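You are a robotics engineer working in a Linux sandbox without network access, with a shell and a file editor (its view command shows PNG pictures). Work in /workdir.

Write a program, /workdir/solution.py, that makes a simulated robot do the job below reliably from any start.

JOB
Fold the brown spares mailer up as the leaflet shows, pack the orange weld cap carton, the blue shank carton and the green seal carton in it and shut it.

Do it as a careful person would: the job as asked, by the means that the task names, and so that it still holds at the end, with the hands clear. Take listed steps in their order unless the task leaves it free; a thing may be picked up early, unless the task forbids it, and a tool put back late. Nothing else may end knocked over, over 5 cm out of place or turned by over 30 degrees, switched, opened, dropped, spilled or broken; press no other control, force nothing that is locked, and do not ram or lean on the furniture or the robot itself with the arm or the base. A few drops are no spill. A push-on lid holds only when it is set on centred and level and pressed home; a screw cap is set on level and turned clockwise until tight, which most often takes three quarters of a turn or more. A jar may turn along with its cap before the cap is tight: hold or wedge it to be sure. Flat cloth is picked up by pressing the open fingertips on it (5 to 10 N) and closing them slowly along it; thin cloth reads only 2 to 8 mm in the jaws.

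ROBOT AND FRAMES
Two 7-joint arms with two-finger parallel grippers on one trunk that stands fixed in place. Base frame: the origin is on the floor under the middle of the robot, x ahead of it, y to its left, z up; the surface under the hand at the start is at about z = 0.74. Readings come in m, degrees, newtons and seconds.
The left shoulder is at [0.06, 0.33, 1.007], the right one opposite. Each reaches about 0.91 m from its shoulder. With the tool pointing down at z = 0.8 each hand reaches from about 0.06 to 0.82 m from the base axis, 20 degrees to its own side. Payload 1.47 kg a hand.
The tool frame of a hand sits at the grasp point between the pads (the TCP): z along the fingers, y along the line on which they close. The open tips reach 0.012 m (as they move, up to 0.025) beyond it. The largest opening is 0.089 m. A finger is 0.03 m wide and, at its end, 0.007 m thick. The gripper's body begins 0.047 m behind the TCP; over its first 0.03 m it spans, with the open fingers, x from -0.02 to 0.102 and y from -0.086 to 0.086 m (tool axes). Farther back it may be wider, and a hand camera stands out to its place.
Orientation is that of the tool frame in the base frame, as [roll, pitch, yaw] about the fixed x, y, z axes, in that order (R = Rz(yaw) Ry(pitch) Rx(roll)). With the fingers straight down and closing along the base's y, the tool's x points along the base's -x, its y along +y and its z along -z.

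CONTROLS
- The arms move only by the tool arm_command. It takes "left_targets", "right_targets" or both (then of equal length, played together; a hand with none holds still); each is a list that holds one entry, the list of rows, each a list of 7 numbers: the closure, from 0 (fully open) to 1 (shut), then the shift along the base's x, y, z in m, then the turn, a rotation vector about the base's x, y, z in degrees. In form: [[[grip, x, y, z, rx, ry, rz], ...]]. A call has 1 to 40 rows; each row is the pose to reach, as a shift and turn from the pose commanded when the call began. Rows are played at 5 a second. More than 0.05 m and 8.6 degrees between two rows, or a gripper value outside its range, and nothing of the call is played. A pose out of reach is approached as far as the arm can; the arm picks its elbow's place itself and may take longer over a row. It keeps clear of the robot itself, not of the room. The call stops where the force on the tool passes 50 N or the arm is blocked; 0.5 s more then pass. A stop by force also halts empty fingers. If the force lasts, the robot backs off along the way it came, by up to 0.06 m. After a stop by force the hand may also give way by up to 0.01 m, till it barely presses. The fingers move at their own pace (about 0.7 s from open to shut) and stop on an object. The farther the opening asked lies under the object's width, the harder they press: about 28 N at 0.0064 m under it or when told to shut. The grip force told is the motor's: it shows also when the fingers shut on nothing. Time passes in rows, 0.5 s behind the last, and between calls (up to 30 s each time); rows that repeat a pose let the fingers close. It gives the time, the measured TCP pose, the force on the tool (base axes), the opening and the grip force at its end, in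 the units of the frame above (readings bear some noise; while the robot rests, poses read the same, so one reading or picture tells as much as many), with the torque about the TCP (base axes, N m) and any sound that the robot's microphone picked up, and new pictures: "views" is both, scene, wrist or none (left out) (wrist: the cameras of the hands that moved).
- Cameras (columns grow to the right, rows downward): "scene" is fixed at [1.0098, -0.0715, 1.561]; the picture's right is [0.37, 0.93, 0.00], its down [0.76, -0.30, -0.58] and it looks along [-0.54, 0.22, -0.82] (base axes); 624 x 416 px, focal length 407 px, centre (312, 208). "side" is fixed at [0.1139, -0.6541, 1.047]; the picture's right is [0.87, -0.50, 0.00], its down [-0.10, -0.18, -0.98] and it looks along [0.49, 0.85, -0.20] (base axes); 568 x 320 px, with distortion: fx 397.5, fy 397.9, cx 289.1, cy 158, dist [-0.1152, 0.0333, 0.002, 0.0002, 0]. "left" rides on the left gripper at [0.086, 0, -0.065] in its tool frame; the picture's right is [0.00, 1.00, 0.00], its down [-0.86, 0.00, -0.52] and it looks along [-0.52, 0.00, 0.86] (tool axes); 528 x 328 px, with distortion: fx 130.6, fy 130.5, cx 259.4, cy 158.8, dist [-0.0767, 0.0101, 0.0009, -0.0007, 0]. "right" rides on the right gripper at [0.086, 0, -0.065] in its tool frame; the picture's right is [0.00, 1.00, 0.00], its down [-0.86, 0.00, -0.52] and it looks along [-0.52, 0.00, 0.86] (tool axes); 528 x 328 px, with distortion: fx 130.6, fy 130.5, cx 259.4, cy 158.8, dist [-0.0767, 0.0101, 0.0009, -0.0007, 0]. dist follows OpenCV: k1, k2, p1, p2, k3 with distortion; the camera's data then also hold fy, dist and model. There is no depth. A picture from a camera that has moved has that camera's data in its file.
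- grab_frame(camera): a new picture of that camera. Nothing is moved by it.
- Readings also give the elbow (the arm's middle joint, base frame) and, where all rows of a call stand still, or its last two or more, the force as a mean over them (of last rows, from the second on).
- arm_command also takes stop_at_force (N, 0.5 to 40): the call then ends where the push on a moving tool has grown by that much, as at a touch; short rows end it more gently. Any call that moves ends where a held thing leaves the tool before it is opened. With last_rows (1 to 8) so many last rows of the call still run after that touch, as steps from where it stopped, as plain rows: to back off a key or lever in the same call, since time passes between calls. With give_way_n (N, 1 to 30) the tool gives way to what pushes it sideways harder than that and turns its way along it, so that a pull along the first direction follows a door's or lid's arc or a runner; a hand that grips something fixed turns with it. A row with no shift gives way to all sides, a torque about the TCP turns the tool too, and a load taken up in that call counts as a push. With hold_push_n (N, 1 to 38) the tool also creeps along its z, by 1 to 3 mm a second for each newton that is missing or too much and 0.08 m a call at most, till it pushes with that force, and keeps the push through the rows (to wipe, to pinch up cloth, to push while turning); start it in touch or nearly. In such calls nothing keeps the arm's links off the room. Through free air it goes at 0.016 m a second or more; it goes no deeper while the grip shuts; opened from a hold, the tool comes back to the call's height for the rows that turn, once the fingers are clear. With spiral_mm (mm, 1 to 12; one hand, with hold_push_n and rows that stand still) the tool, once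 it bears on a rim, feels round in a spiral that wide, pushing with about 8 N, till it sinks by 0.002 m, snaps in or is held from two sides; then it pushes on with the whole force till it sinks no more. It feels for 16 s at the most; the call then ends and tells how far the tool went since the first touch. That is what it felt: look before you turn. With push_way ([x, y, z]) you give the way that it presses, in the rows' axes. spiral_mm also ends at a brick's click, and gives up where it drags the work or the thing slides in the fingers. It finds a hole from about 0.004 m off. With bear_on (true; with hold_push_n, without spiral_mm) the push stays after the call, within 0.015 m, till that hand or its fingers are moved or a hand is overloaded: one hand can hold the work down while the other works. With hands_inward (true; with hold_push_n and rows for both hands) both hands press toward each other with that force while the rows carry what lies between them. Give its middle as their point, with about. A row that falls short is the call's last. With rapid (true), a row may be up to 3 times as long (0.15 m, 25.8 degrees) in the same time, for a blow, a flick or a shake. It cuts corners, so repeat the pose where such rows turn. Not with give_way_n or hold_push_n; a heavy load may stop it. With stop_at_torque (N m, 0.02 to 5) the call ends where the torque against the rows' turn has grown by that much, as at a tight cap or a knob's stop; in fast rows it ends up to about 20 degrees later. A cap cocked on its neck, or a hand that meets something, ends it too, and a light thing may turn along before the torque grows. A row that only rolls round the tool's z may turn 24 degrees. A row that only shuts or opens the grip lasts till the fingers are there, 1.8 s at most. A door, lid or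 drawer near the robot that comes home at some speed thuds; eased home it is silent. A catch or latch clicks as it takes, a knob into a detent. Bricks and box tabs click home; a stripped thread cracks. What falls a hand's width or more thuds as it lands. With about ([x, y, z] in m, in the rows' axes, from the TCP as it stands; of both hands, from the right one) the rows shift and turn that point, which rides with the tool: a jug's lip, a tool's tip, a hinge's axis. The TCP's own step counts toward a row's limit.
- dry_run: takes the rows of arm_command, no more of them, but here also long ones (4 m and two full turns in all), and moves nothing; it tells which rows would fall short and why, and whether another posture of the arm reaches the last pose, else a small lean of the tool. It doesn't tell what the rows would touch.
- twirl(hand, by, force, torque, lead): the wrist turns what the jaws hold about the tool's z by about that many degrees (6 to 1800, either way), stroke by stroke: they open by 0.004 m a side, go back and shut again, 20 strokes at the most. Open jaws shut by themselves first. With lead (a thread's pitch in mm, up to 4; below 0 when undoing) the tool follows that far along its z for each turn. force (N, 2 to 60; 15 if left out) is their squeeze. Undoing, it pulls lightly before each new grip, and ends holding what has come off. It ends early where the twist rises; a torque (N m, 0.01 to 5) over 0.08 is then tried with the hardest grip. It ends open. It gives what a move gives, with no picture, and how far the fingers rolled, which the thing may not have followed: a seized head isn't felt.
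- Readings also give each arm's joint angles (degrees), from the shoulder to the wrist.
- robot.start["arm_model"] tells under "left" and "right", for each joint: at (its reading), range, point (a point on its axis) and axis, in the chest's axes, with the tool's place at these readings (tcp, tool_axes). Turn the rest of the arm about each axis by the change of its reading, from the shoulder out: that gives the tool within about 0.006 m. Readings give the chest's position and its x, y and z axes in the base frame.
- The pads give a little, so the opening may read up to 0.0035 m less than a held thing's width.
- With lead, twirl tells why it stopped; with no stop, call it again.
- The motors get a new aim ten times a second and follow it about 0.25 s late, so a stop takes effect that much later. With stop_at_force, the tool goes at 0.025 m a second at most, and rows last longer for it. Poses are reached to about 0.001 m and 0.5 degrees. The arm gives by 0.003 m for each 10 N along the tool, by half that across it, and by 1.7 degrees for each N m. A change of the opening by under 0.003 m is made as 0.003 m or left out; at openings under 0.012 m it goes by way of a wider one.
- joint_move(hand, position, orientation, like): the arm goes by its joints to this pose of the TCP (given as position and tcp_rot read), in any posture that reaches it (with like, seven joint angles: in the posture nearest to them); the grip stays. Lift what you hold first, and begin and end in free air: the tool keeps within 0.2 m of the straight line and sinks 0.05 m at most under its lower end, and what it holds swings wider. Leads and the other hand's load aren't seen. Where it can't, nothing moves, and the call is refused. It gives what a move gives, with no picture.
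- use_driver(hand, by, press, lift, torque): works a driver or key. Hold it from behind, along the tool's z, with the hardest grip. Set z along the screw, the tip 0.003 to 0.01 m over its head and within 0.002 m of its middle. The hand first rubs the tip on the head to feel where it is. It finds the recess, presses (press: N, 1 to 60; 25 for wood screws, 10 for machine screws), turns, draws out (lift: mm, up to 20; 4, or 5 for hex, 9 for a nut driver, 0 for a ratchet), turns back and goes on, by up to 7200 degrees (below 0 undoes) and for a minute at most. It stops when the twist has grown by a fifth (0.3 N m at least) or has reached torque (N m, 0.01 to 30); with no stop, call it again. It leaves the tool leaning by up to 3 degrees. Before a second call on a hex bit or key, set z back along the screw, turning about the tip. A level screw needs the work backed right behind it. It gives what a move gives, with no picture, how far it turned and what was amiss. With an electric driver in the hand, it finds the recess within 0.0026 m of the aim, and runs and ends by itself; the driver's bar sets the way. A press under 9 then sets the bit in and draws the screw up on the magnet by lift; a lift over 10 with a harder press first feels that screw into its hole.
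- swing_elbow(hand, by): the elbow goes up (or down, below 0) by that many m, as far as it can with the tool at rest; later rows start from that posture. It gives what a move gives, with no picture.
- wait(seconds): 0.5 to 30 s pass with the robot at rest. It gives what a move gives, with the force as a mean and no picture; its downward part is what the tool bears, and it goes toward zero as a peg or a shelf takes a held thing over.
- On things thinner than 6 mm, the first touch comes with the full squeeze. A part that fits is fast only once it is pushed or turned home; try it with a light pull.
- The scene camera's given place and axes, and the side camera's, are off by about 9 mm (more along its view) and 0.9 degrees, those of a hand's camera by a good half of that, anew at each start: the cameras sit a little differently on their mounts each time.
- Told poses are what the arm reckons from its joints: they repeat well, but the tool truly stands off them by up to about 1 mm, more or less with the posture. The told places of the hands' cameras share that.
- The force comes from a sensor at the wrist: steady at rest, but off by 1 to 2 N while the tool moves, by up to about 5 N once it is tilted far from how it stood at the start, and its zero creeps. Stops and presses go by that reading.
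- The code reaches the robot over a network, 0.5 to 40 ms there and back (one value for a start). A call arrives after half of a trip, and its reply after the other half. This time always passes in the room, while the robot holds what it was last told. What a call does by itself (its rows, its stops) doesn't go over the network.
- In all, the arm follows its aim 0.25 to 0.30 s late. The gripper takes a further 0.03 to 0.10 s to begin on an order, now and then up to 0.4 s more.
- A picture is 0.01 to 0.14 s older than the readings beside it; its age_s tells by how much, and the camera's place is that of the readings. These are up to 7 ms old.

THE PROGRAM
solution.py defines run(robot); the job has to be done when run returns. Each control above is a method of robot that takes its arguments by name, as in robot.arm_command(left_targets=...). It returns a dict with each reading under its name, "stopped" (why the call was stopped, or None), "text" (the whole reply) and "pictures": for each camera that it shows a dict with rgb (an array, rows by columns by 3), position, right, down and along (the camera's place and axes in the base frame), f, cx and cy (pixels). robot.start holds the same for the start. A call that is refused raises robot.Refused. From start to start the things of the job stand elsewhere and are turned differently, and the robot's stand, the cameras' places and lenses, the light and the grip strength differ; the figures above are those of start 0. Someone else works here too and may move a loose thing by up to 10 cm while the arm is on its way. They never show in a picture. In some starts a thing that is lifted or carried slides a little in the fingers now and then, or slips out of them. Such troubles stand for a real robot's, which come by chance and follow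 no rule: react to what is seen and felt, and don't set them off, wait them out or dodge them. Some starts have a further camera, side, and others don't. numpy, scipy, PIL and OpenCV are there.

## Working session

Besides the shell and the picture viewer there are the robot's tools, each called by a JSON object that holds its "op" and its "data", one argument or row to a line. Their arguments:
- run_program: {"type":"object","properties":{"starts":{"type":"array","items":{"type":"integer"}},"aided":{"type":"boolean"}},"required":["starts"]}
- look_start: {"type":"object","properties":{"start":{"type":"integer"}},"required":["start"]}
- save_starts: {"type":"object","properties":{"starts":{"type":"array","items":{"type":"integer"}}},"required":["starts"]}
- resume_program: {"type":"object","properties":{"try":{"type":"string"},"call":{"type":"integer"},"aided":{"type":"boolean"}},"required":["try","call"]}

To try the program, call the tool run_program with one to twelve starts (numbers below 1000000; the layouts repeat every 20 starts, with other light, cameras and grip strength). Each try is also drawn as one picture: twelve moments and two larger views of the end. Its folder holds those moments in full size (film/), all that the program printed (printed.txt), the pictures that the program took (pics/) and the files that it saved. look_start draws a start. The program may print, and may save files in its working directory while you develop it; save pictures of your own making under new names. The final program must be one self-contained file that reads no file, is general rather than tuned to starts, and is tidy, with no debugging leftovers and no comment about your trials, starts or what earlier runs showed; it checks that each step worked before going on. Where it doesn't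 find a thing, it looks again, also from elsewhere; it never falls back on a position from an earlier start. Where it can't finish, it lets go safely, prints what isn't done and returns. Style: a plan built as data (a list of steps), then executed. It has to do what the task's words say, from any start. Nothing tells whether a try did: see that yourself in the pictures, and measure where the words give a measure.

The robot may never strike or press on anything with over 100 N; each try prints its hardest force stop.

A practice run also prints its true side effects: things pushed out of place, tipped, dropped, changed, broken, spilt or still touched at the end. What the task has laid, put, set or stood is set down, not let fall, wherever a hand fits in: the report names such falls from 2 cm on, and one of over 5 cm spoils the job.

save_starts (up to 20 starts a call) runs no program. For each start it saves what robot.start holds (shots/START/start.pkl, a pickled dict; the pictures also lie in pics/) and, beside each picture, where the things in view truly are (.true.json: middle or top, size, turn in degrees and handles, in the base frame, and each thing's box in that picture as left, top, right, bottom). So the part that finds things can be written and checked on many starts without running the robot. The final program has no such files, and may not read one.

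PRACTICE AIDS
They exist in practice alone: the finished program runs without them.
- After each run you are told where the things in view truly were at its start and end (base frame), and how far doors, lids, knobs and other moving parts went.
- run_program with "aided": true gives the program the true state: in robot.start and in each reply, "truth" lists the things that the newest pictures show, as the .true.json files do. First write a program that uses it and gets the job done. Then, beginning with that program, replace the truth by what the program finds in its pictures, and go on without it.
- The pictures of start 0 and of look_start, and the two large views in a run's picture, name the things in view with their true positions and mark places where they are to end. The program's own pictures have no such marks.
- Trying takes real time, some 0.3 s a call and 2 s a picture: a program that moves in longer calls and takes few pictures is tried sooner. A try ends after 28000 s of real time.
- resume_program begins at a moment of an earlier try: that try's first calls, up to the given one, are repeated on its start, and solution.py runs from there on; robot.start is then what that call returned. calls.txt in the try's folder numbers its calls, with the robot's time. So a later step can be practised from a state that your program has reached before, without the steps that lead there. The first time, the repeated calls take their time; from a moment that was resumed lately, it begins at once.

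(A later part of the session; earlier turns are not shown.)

```bash
cd /workdir && sed -n 840,1260p solution.py
```

```text
def cage(corners, frame, play, z):
    """The two hands' poses with their shut fingers in two inner corners of the flat blank.

    A hand leans in where the way is long, and out near its shoulder, where an upright finger would judder."""
    c, s = np.abs(cos_sin(frame[2]))
    spots = frame[:2] + turned(corners + np.sign(corners) * [play + 15 * c + 7 * s, play + 15 * s + 7 * c], frame[2])
    far = np.hypot(*(spots * [[-1, 1], [1, 1]] - SHOULDER).T)
    leans = np.clip((420 - far) / 8.5, 0, 20) * (corners[:, 1].min() < 0) - np.maximum(0, far - REACH) / 3.5
    return [standing(*spot, z, cam, (0, lean)) for spot, cam, lean in zip(spots, (180, 0), leans)]


def within_hand(points, p):
    """How many of these points lie in or close to the fingers, the body or the camera of a hand at the pose p."""
    x, y, up = ((points - p[:3]) @ attitude(p[3], p[4:6]) * [1, 1, -1]).T
    y, half = np.abs(y), p[6] / 2
    return np.sum((up > 0) & (np.abs(x) < 18) & (y > half - 5) & (y < half + 12)
                  | (up > 55) & (np.abs(x) < 35) & (y < 60 + .75 * half)
                  | (up > 95) & (np.abs(x) < 58) & (y < 60) | (up > 85) & (np.abs(x - 60) < 58) & (y < 30))


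class Job(Folder):
    """Finds the things, brings the blank to the table's edge and carries the cartons."""

    def __init__(self, robot):
        super().__init__(robot)
        self.cartons = {}
        self.parking = np.zeros((0, 2))
        self.carrier = None
        self.right_end = None

    def views(self, hands=HANDS):
        return [View(h, self.robot.grab_frame(camera=h)['pictures'][h], self.arms.top) for h in hands]

    def either_side(self, x, y, z, out, cam=0, lean=0):
        """Brings the open hands to either side of a point and takes their pictures."""
        paths = {}
        for hand, side in zip(HANDS, (-1, 1)):
            p, q = self.arms.aim[hand], shifted(mirrored(pose(out, y, z, cam, (lean, 0), OPEN), side), x=x)
            high = max(p[2], z)
            paths[hand] = [shifted(p, z=max(0, min(high, 130) - p[2])), shifted(q, z=high - z), q]
        self.arms.move(paths)
        self.arms.take_stock()
        return self.views()

    def overview(self, x=0, y=0):
        return self.either_side(x, y + 480, 260, 270, 90) + self.either_side(x, y + 400, 260, 270)

    def over_blank(self, cam=0):
        x, y = middle(self.sight.box)
        return self.either_side(x, np.clip(y, 330, self.edge + 250), 120, 160, cam, 10 * (cam == 0))

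    def survey(self):
        """Finds the blank from high up, and the height of the table by touch."""
        for hand, side in sorted(zip(HANDS, (-1, 1)), key=lambda pair: -pair[1] * self.arms.aim[pair[0]][0]):
            self.arms.swing(hand, mirrored(pose(270, 400, 260, 0), side))
        views = self.overview()
        self.sight.search(views, 300, 180)
        if self.sight.fit(views, calibrate=True) < .6:
            raise Trouble('the blank is not to be seen')
        self.find_table(views)
        panels = [p.mean(0) for p in np.split(card_rims(self.sight.box, {})[0], RIM_ENDS[:-1]) if len(p) > 55]
        touch = pose(*min(panels, key=lambda p: np.hypot(p[0], p[1] - 350))[:2], 0, 0)
        self.arms.move({'right': [shifted(touch, z=140), shifted(touch, z=45)]})
        view, = self.views(['right'])
        on_card = self.sight.on_table(view, view.brown, np.array([[touch[:2]]])).item() > .5
        felt = self.arms.move({'right': [shifted(touch, z=-30)]}, speed=15, feel=4)
        top = self.arms.top + self.arms.aim['right'][2] - CARD * on_card
        if not felt or abs(top - TABLE_TOP) > 15:
            raise Trouble('the table is not felt where it should be')
        self.arms.top = top
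        self.arms.aim = {h: self.arms.measured(h) for h in HANDS}

    def find_table(self, views):
        front = self.sight.table_edge(views, (0, -1), np.arange(-480., -150), np.arange(-400., 300, 5))
        if front is None:
            raise Trouble("the table's edge is not to be seen")
        self.edge = -front
        self.right_end = self.sight.table_edge(views, (1, 0), np.arange(250., 700), self.edge + np.arange(10., 350, 5)) or 500

    def calibrate(self):
        """Finds how the cameras sit on the hands from views of the blank, and then the table's edge and the cartons."""
        high = self.overview()
        self.sight.search(high, 120, 36)
        low = self.over_blank(90) + self.over_blank()
        if self.sight.fit(high + low, calibrate=True, reaches=(8, 8, 5, 3, 2, 2)) < .8:
            raise Trouble('the blank is not seen well')
        self.find_table(high + low)
        for name in CARTONS:
            if not self.spot(high + low, name):
                self.find(name)

    def spot(self, views, name, near=None):
        """Looks for a carton in these views, on the whole table or near a point."""
        bounds = ([-620, self.edge - 10], [self.right_end + 10, self.edge + 480]) if near is None else (near - 125, near + 125)
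        found = self.sight.find_carton(views, name, bounds)
        if found is None or found[0] > 9:
            return False
        frame, size = found[1:]
        before = self.cartons.get(name, [frame])[0][2]
        self.cartons[name] = np.array([*frame[:2], before + wrap(frame[2] - before, 180)]), size
        return True

    def find(self, name):
        """Looks for a carton over the whole table, from one place after another."""
        for x, y in ((0, 0), (-130, 0), (100, 0), (0, 100), (0, -80)):
            if self.spot(self.overview(x, y), name):
                return
        raise Trouble(f'the {name} carton is not to be seen')

    def look(self, expected=None):
        """Finds the mailer again from close by and measures its creases, of which some are expected at new angles."""
        before, expected = self.sight.angles, expected or {}
        for attempt in range(4):
            box, self.sight.angles = self.sight.box, {**before, **expected}
            if attempt == 2:
                self.sight.search(self.overview(), 200, 45 if self.sight.angles else 180)
            views = self.beside_box() if self.sight.angles and abs(self.sight.box[2]) < 30 else self.over_blank()
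            share = self.sight.measure(views, before, expected)
            if share > .55 and np.hypot(*(self.sight.box - box)[:2]) < 20:
                return views
        raise Trouble('the mailer is not to be seen')

    def beside_box(self):
        if max(abs(self.aim(h)[0]) < 150 or abs(self.aim(h)[3] - cam) > 40 for h, cam in zip(HANDS, (180, 0))):
            self.stand_by(180, 0)
        x, y, _ = self.sight.box
        tall = self.sight.angles.get('tuck', 0) > 40 > self.sight.angles.get('lid', 0)
        return self.either_side(x, max(y, 300), 230 if tall else 110, 170, 0, 10)

    def room(self, points):
        """How far these points lie outside of where the blank will pass and the hands will work."""
        outline = card_rims(self.sight.box, {})[0][::3, :2]
        way = np.linspace(0, self.turning_point() - middle(self.sight.box), 8)
        return min(gap(points, np.vstack(outline + way[:, None])) - 35, np.abs(points[:, 0] - WORK_X).min() - 270)

    def turning_point(self):
        return np.array([WORK_X, max(self.edge + 150, 360)])

    def others(self, name):
        return np.vstack([footprint(*carton) for other, carton in self.cartons.items() if other != name])

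    def misplaced(self, name):
        """Whether a carton is in the way, or is not easy to take where it lies."""
        frame, size = self.cartons[name]
        points = footprint(frame, size)
        return gap(frame[None, :2], self.parking) > 12 and (
            self.room(points) < 0 or gap(points, self.others(name)) < 35 or frame[1] > self.edge + 250
            or np.hypot(abs(frame[0]) - SHOULDER[0], frame[1] - SHOULDER[1]) > 570)

    def hand_for(self, name):
        return HANDS[int(self.cartons[name][0][0] > self.sight.box[0])]

    def turns(self, name):
        return range(-540, 541, 180 if self.cartons[name][1][0] > 70 else 90)

    def grip(self, name, turn, lean):
        """The pose that holds a carton, with the camera turned so far from its long side; lean goes by the camera."""
        frame, size = self.cartons[name]
        span = size[0] if turn % 180 else size[1]
        lowest = standing(0, 0, CARD + 2, 0, lean, span + 12)[2]
        return placed(pose(0, 0, max(size[2] - 13, 10, lowest), turn, turned(lean, turn), span), frame)

    def obstacles(self, name):
        """Points on the mailer and on the tops of the other cartons."""
        panels = np.split(card_rims(self.sight.box, self.sight.angles)[0], RIM_ENDS[:-1])
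        tops = self.others(name)
        return np.vstack([*panels, *[(p + p.mean(0)) / 2 for p in panels], np.c_[tops, np.full(len(tops), 26)]])

    def best_grip(self, name, hand, turns, leans):
        """The turn and lean that keep the hand off everything, its wrist untwisted and its camera off the leaflet."""
        def awkward(way):
            grip = self.grip(name, *way)
            roll = abs(bearing_and_roll(hand, grip)[1])
            hits = sum(within_hand(obstacles, drawn_back(grip, d, grip[6] + 12)) for d in (0, 30, 65))
            return (roll + 20 * max(0, roll - 150) + abs(grip[3] - self.arms.aim[hand][3]) / 5 + np.abs(way[1]) @ [2, 8]
                    + 30 * hits + 3 * max(0, grip[1] + (112 + 1.7 * way[1][0]) * cos_sin(grip[3])[1] - self.edge - 390))

        obstacles = self.obstacles(name)
        return min(product(turns, leans), key=awkward)

    def by_box(self, name):
        """Whether a carton lies in the folded box or close by it."""
        return bool(self.sight.angles.get('back', 0) > 60 and abs(self.cartons[name][0][0] - self.sight.box[0]) < 190)

    def take(self, name, hand, turns, leans):
        """Looks at a carton from just above, grips it lightly and lifts it. Returns the pose that held it."""
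        height, by_box = 65, self.by_box(name)
        for _ in range(5):
            turn, lean = self.best_grip(name, hand, turns, leans)
            grip, now = self.grip(name, turn, lean), self.arms.aim[hand]
            over = drawn_back(grip, height, grip[6] + 12) if by_box else shifted(grip, z=height, width=OPEN)
            before = shifted(over, y=-50 * by_box, z=120 - over[2])
            free = np.r_[self.sight.box[0] + (200 if hand == 'right' else -200) if by_box else grip[0], before[1:3]]
            detour = [shifted(now, y=-30 * by_box, z=max(0, 110 - now[2])), np.r_[free, now[3:]], untwisted(hand, np.r_[free, over[3:]]), before]
            self.arms.move({hand: detour * int(np.abs(over - now).max() > 20) + [over]})
            if self.spot(self.views([hand]), name, grip[:2]):
                if self.by_box(name) > by_box:
                    raise Trouble(f'the {name} carton lies by the box')
                if np.abs(self.grip(name, turn, lean) - grip).max() < 7:
                    break
            elif height == 65:
                height = 100
            else:
                self.find(name)
                raise Trouble(f'the {name} carton is not where it was')
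        else:
            raise Trouble(f'the {name} carton is not seen well')
        grip = self.grip(name, turn, lean)
        wide, tight = grip[6] + (12 if by_box else 16), grip[6] - 3
        self.arms.move({hand: [drawn_back(grip, 52 if by_box else 26, wide)]}, speed=80)
        if self.arms.move({hand: [shifted(grip, width=wide)]}, feel=5):
            raise Trouble(f'a finger met something at the {name} carton')
        self.arms.move({hand: [shifted(grip, width=tight)]}, hold=3)
        self.carrier = hand
        self.carry(name, hand, [drawn_back(grip, 38, tight)])
        return shifted(grip, width=tight)

    def carry(self, name, hand, path):
        self.arms.move({hand: path}, speed=120)
        if self.arms.reply[hand + '_grip_force'] < 2:
            self.carrier = None
            self.let_go()
            if not self.spot(self.views([hand]), name, self.arms.aim[hand][:2]):
                self.find(name)
            raise Trouble(f'the {name} carton slipped out of the hand')

    def put(self, name, hand, place, yaw):
        """Lowers the carton till it touches and lets go, unless it meets something on the way. Tells whether it did."""
        self.carry(name, hand, [shifted(place, z=30)])
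        self.arms.move({hand: [shifted(place, z=-1.5)]}, speed=20, feel=3)
        if self.arms.aim[hand][2] > place[2] + 14:
            return False
        self.carrier = None
        self.cartons[name] = np.array([*place[:2], yaw]), self.cartons[name][1]
        free = shifted(self.arms.aim[hand], z=1.5, width=place[6] + 12)
        self.arms.move({hand: [shifted(free, width=place[6]), free]}, hold=2)
        self.arms.move({hand: [shifted(free, z=70)]}, speed=80)
        self.arms.take_stock()
        return True

    def bring(self, name, hand, grip, way, place, yaw):
        """Carries a carton along a way to a place; if that is not free, back to where it was."""
        self.carry(name, hand, way)
        if not self.put(name, hand, place, yaw):
            self.carry(name, hand, way[::-1] + [shifted(grip, z=36)])
            self.put(name, hand, grip, self.cartons[name][0][2])
            raise Trouble(f'the place for the {name} carton is not free')

    def park(self, name):
        """Sets a carton down on the nearest free spot at the side of the table."""
        def crowded(spot):
            points = footprint(spot, size)
            return max(0, 12 - self.room(points), 55 - gap(points, self.others(name)))

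        hand = self.hand_for(name)
        frame, size = self.cartons[name]
        spots = [np.array([x, y, 90]) for y in np.arange(self.edge + 70, min(self.edge + 275, 590), 25)
                 for x in (range(-460, -300, 20) if hand == 'left' else range(260, int(self.right_end) - 30, 10))]
        spot = min(spots, key=lambda s: 100 * crowded(s) + np.hypot(*(s - frame)[:2]))
        if crowded(spot) > 35:
            raise Trouble(f'there is no room for the {name} carton')
        self.either_side(0, 400, 130, 300)
        grip = self.take(name, hand, self.turns(name), [(0, 0)])
        place = np.r_[spot[:2], grip[2], 90 + wrap(round(grip[3] - self.cartons[name][0][2]), 180), grip[4:]]
        self.bring(name, hand, grip, [shifted(place, z=36)], place, 90)
        self.parking = np.vstack([self.parking, spot[:2]])

    def slide(self, corners, frames):
        """Sets a finger on the table in each of two inner corners of the flat blank, and slides it through the frames."""
        def go(stations, speed, feel=None):
            return self.arms.move(dict(zip(HANDS, zip(*[cage(corners, *s) for s in stations]))), speed, feel=feel)

        first, last = frames[0], frames[-1]
        go([(first, 12, 100), (first, 12, 32)], 200)
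        if go([(first, 12, 5)], 25, feel=5):
            raise Trouble('a finger met something beside the blank')
        go([(first, 10, -2.2), (first, 1.2, -2.2)], 20)
        go([(frame, 1.2, -2.2) for frame in frames], 35)
        go([(last, 1.2, 1), (last, 6, 2), (last, 8, 70)], 100)
        self.sight.box = last

    def stroke(self, diagonal, goal):
        """The way toward the goal with the fingers on one diagonal of the blank: its drawbacks, corners and frames."""
        def off_table(frame, pairs, play, margin):
            return max(0, self.edge + margin - min(p[1] for pair in pairs for p in cage(pair, frame, play, 0)))

        box = self.sight.box
        line = wrap(box[2] + 21 * diagonal, 180)
        end = np.clip(0, box[2] - line - 65, box[2] - line + 65)
        corners = np.outer([-1, 1], [140.5, 52 * diagonal]) * np.sign(cos_sin(box[2] + 21 * diagonal)[0])
        centre = self.turning_point() if abs(box[2]) > 15 else middle(goal)
        frames = [np.array([*(centre - turned(MIDDLE, a)), a]) for a in np.linspace(box[2], end, int(abs(box[2] - end) / 5) + 2)]
        frames = [f + [0, off_table(f, [corners, corners * [1, -1]] if end else [corners], 1.2, 17), 0] for f in frames]
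        lean = max(-p[5] for p in cage(corners, box, 12, 0))
        unsafe = off_table(box, [corners], 12, 0) > 0 or abs(line) > 85
        return (unsafe, lean > 10, abs(end), abs(line) > 40, -diagonal * box[2]), corners, [box] + frames + [goal] * int(end == 0)

    def at_edge(self, fold):
        """Moves cartons aside, turns and slides the blank till its front wall overhangs the table's edge, and folds."""
        goal = np.array([WORK_X, self.edge + BASE_Y + WALL - (6 if self.cramped else 20), 0])
        for _ in range(14):
            views = self.look()
            box = self.sight.box
            if np.all(np.abs(box - goal + [0, HOOK_X * np.radians(box[2]), 0]) < [15, 1.8 if self.cramped else 4, 2]):
                return fold(self)
            for name, (frame, _) in self.cartons.items():
                if self.misplaced(name):
                    self.spot(views, name, frame[:2])
            in_the_way = [name for name in CARTONS if self.misplaced(name)]
            if in_the_way:
                self.attempt(self.park, in_the_way[0])
            elif np.all(np.abs(box - goal) < [15, 40, 5]):
                corners = np.array([[-146, 49.8], [146, 49.8]]) * [1, np.sign(box[1] - goal[1])]
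                self.attempt(self.slide, corners, [box, np.array([box[0], goal[1], 0])])
            else:
                strokes = [self.stroke(diagonal, goal + [0, 8, 0]) for diagonal in (1, -1)]
                self.attempt(self.slide, *min(strokes, key=lambda stroke: stroke[0])[1:])
        raise Trouble("the blank does not come to the table's edge")

    def fetch(self, name):
        """Takes a carton that lies in the box or by it, and sets it down well beside it."""
        hand = self.hand_for(name)
        self.stand_by(180, 0)
        grip = self.take(name, hand, self.turns(name), list(product((0, 20), (0, 9, -9, 18, -18))))
        out = (262 - CARTONS[name][0] / 2) * (1 if hand == 'right' else -1)
        place = untwisted(hand, np.r_[self.sight.box[:2] + [out, -30], grip[2:]])
        lifted = shifted(drawn_back(grip, 50), z=18)
        way = [lifted, np.r_[lifted[0], place[1], lifted[2:]], np.r_[place[:2], lifted[2], place[3:]]]
        self.bring(name, hand, grip, way, place, self.cartons[name][0][2] + place[3] - grip[3])

    def pack(self, name):
        """Lays a carton in its place in the box, with the hand leaning away from the lid."""
        if self.by_box(name):
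            self.fetch(name)
        hand = self.hand_for(name)
        side = 1 if hand == 'right' else -1
        across = CARTONS[name][0] > 70
        self.stand_by(180, 0)
        grip = self.take(name, hand, range(-540 if across else -450, 541, 180), [(0 if across else 20, 0)])
        cam, lean = (0, (0, -9)) if across else (270, (0, -20))
        slot = pose(side * SLOTS[name][0], SLOTS[name][1], CARD + grip[2] + 2 * across, cam, lean, grip[6])
        outside = pose(300, -40, grip[2] + 36, cam * 2 / 3, (-20 * (not across), 0), grip[6])
        over = [np.r_[175, slot[1] - 15, slot[2] + 58, slot[3:]], np.r_[120, slot[1], slot[2] + 58, slot[3:]], shifted(slot, z=58)]
        outside, slot, *over = [placed(mirrored(p, side), self.sight.box) for p in (outside, slot, *over)]
        clear = shifted(grip, x=side * max(0, side * (outside[0] - grip[0])), z=36)
        self.bring(name, hand, grip, [clear, outside] + over, slot, self.sight.box[2])
        self.go(**{hand: [shifted(self.aim(hand), y=-30, z=20), shifted(self.aim(hand), x=side * 150, y=-40, z=20)]})

    def let_go(self):
        """Sets down what is carried, opens the fingers a little and draws the hands back along their length."""
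        self.arms.aim = {h: self.arms.measured(h, width=p[6] if h == self.carrier else None) for h, p in self.arms.aim.items()}
        with suppress(Trouble, self.robot.Refused):
            if self.carrier:
                p = self.arms.aim[self.carrier]
                self.arms.move({self.carrier: [shifted(p, z=5 - p[2])]}, feel=3)
            self.arms.move({h: [shifted(p, width=min(OPEN, p[6] + 12 * (p[6] > 2)))] for h, p in self.arms.aim.items()}, hold=2)
        self.carrier = None
        with suppress(Trouble, self.robot.Refused):
            self.arms.move({h: [drawn_back(p, 70 * (p[2] < 200))] for h, p in self.arms.aim.items()}, speed=60)

    def attempt(self, action, *args):
        """Runs an action and tells whether it came to its end; if not, lets go."""
        try:
            action(*args)
        except (Trouble, self.robot.Refused) as trouble:
            print(f'Trouble: {trouble}')
            self.let_go()
            return False
        return True

    def carry_out(self, step):
        """Does a step and checks it, again if need be. Tells whether it worked."""
        for slack in (0, 3, 6, 6) + (6,) * 4 * (step.action is Job.pack):
            worked = self.attempt(step.action, self, *step.args)
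            if step.creases is not None and not self.attempt(self.look, {c: aim for c, (aim, _, _) in step.creases.items()}):
                return False
            if step.creases:
                worked = all(low - slack <= self.sight.angles[c] <= high + slack for c, (_, low, high) in step.creases.items())
            if worked:
                return True
        return False


Step = namedtuple('Step', 'what action args creases', defaults=((), None))
SIDES = {'right': 1, 'left': -1}

PLAN = [
    Step('find the blank and the table', Job.survey),
    Step('calibrate the cameras and find the cartons', Job.calibrate),
    Step('crease the back wall', Job.at_edge, (Job.crease_back,), {'back': (40, 25, 110)}),
    Step('stand the front wall up', Job.at_edge, (Job.stand_front,), {'front': (85, 70, 105)}),
    Step('stand the back wall up', Job.stand_back, (), {'back': (85, 70, 105)}),
    Step('push the box away from the edge', Job.square_up, (), {}),
    *[Step(f'fold the {word} ears in', Job.fold_ears, (side,),
           {('front ear', side): (85, 60, 130), ('back ear', side): (85, 60, 130)}) for word, side in SIDES.items()],
    *[Step(f'roll the {word} side wall over its ears', Job.roll_side, (side,),
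           {('outer', side): (90, 80, 135), ('top', side): (92, 0, 180), ('inner', side): (87, 0, 180)}) for word, side in reversed(SIDES.items())],
    *[Step(f'pack the {name} carton', Job.pack, (name,), {}) for name in CARTONS],
    Step('fold the tuck flap', Job.fold_tuck, (), {'tuck': (80, 70, 100)}),
    *[Step(f'fold the {word} wing', Job.fold_wing, (side,), {('wing', side): (90, 84, 104)}) for word, side in SIDES.items()],
    Step('shut the lid', Job.shut, (), {'lid': (90, 85, 130)}),
]


def run(robot):
    job = Job(robot)
    for done, step in enumerate(PLAN):
        if not job.carry_out(step):
            print('Not done: ' + '; '.join(left.what for left in PLAN[done:]) + '.')
            return
    print('The mailer is folded, packed and shut.')
```

```bash
cd /workdir && ls runs/083_start35 runs/083_start35/film
```

```text
runs/083_start35:
calls.txt
film
film.png
pics
printed.txt
solution.py

runs/083_start35/film:
00_0s.png
01_26s.png
02_69s.png
03_94s.png
04_129s.png
05_198s.png
06_258s.png
07_359s.png
08_448s.png
09_564s.png
10_780s.png
11_833s.png
```

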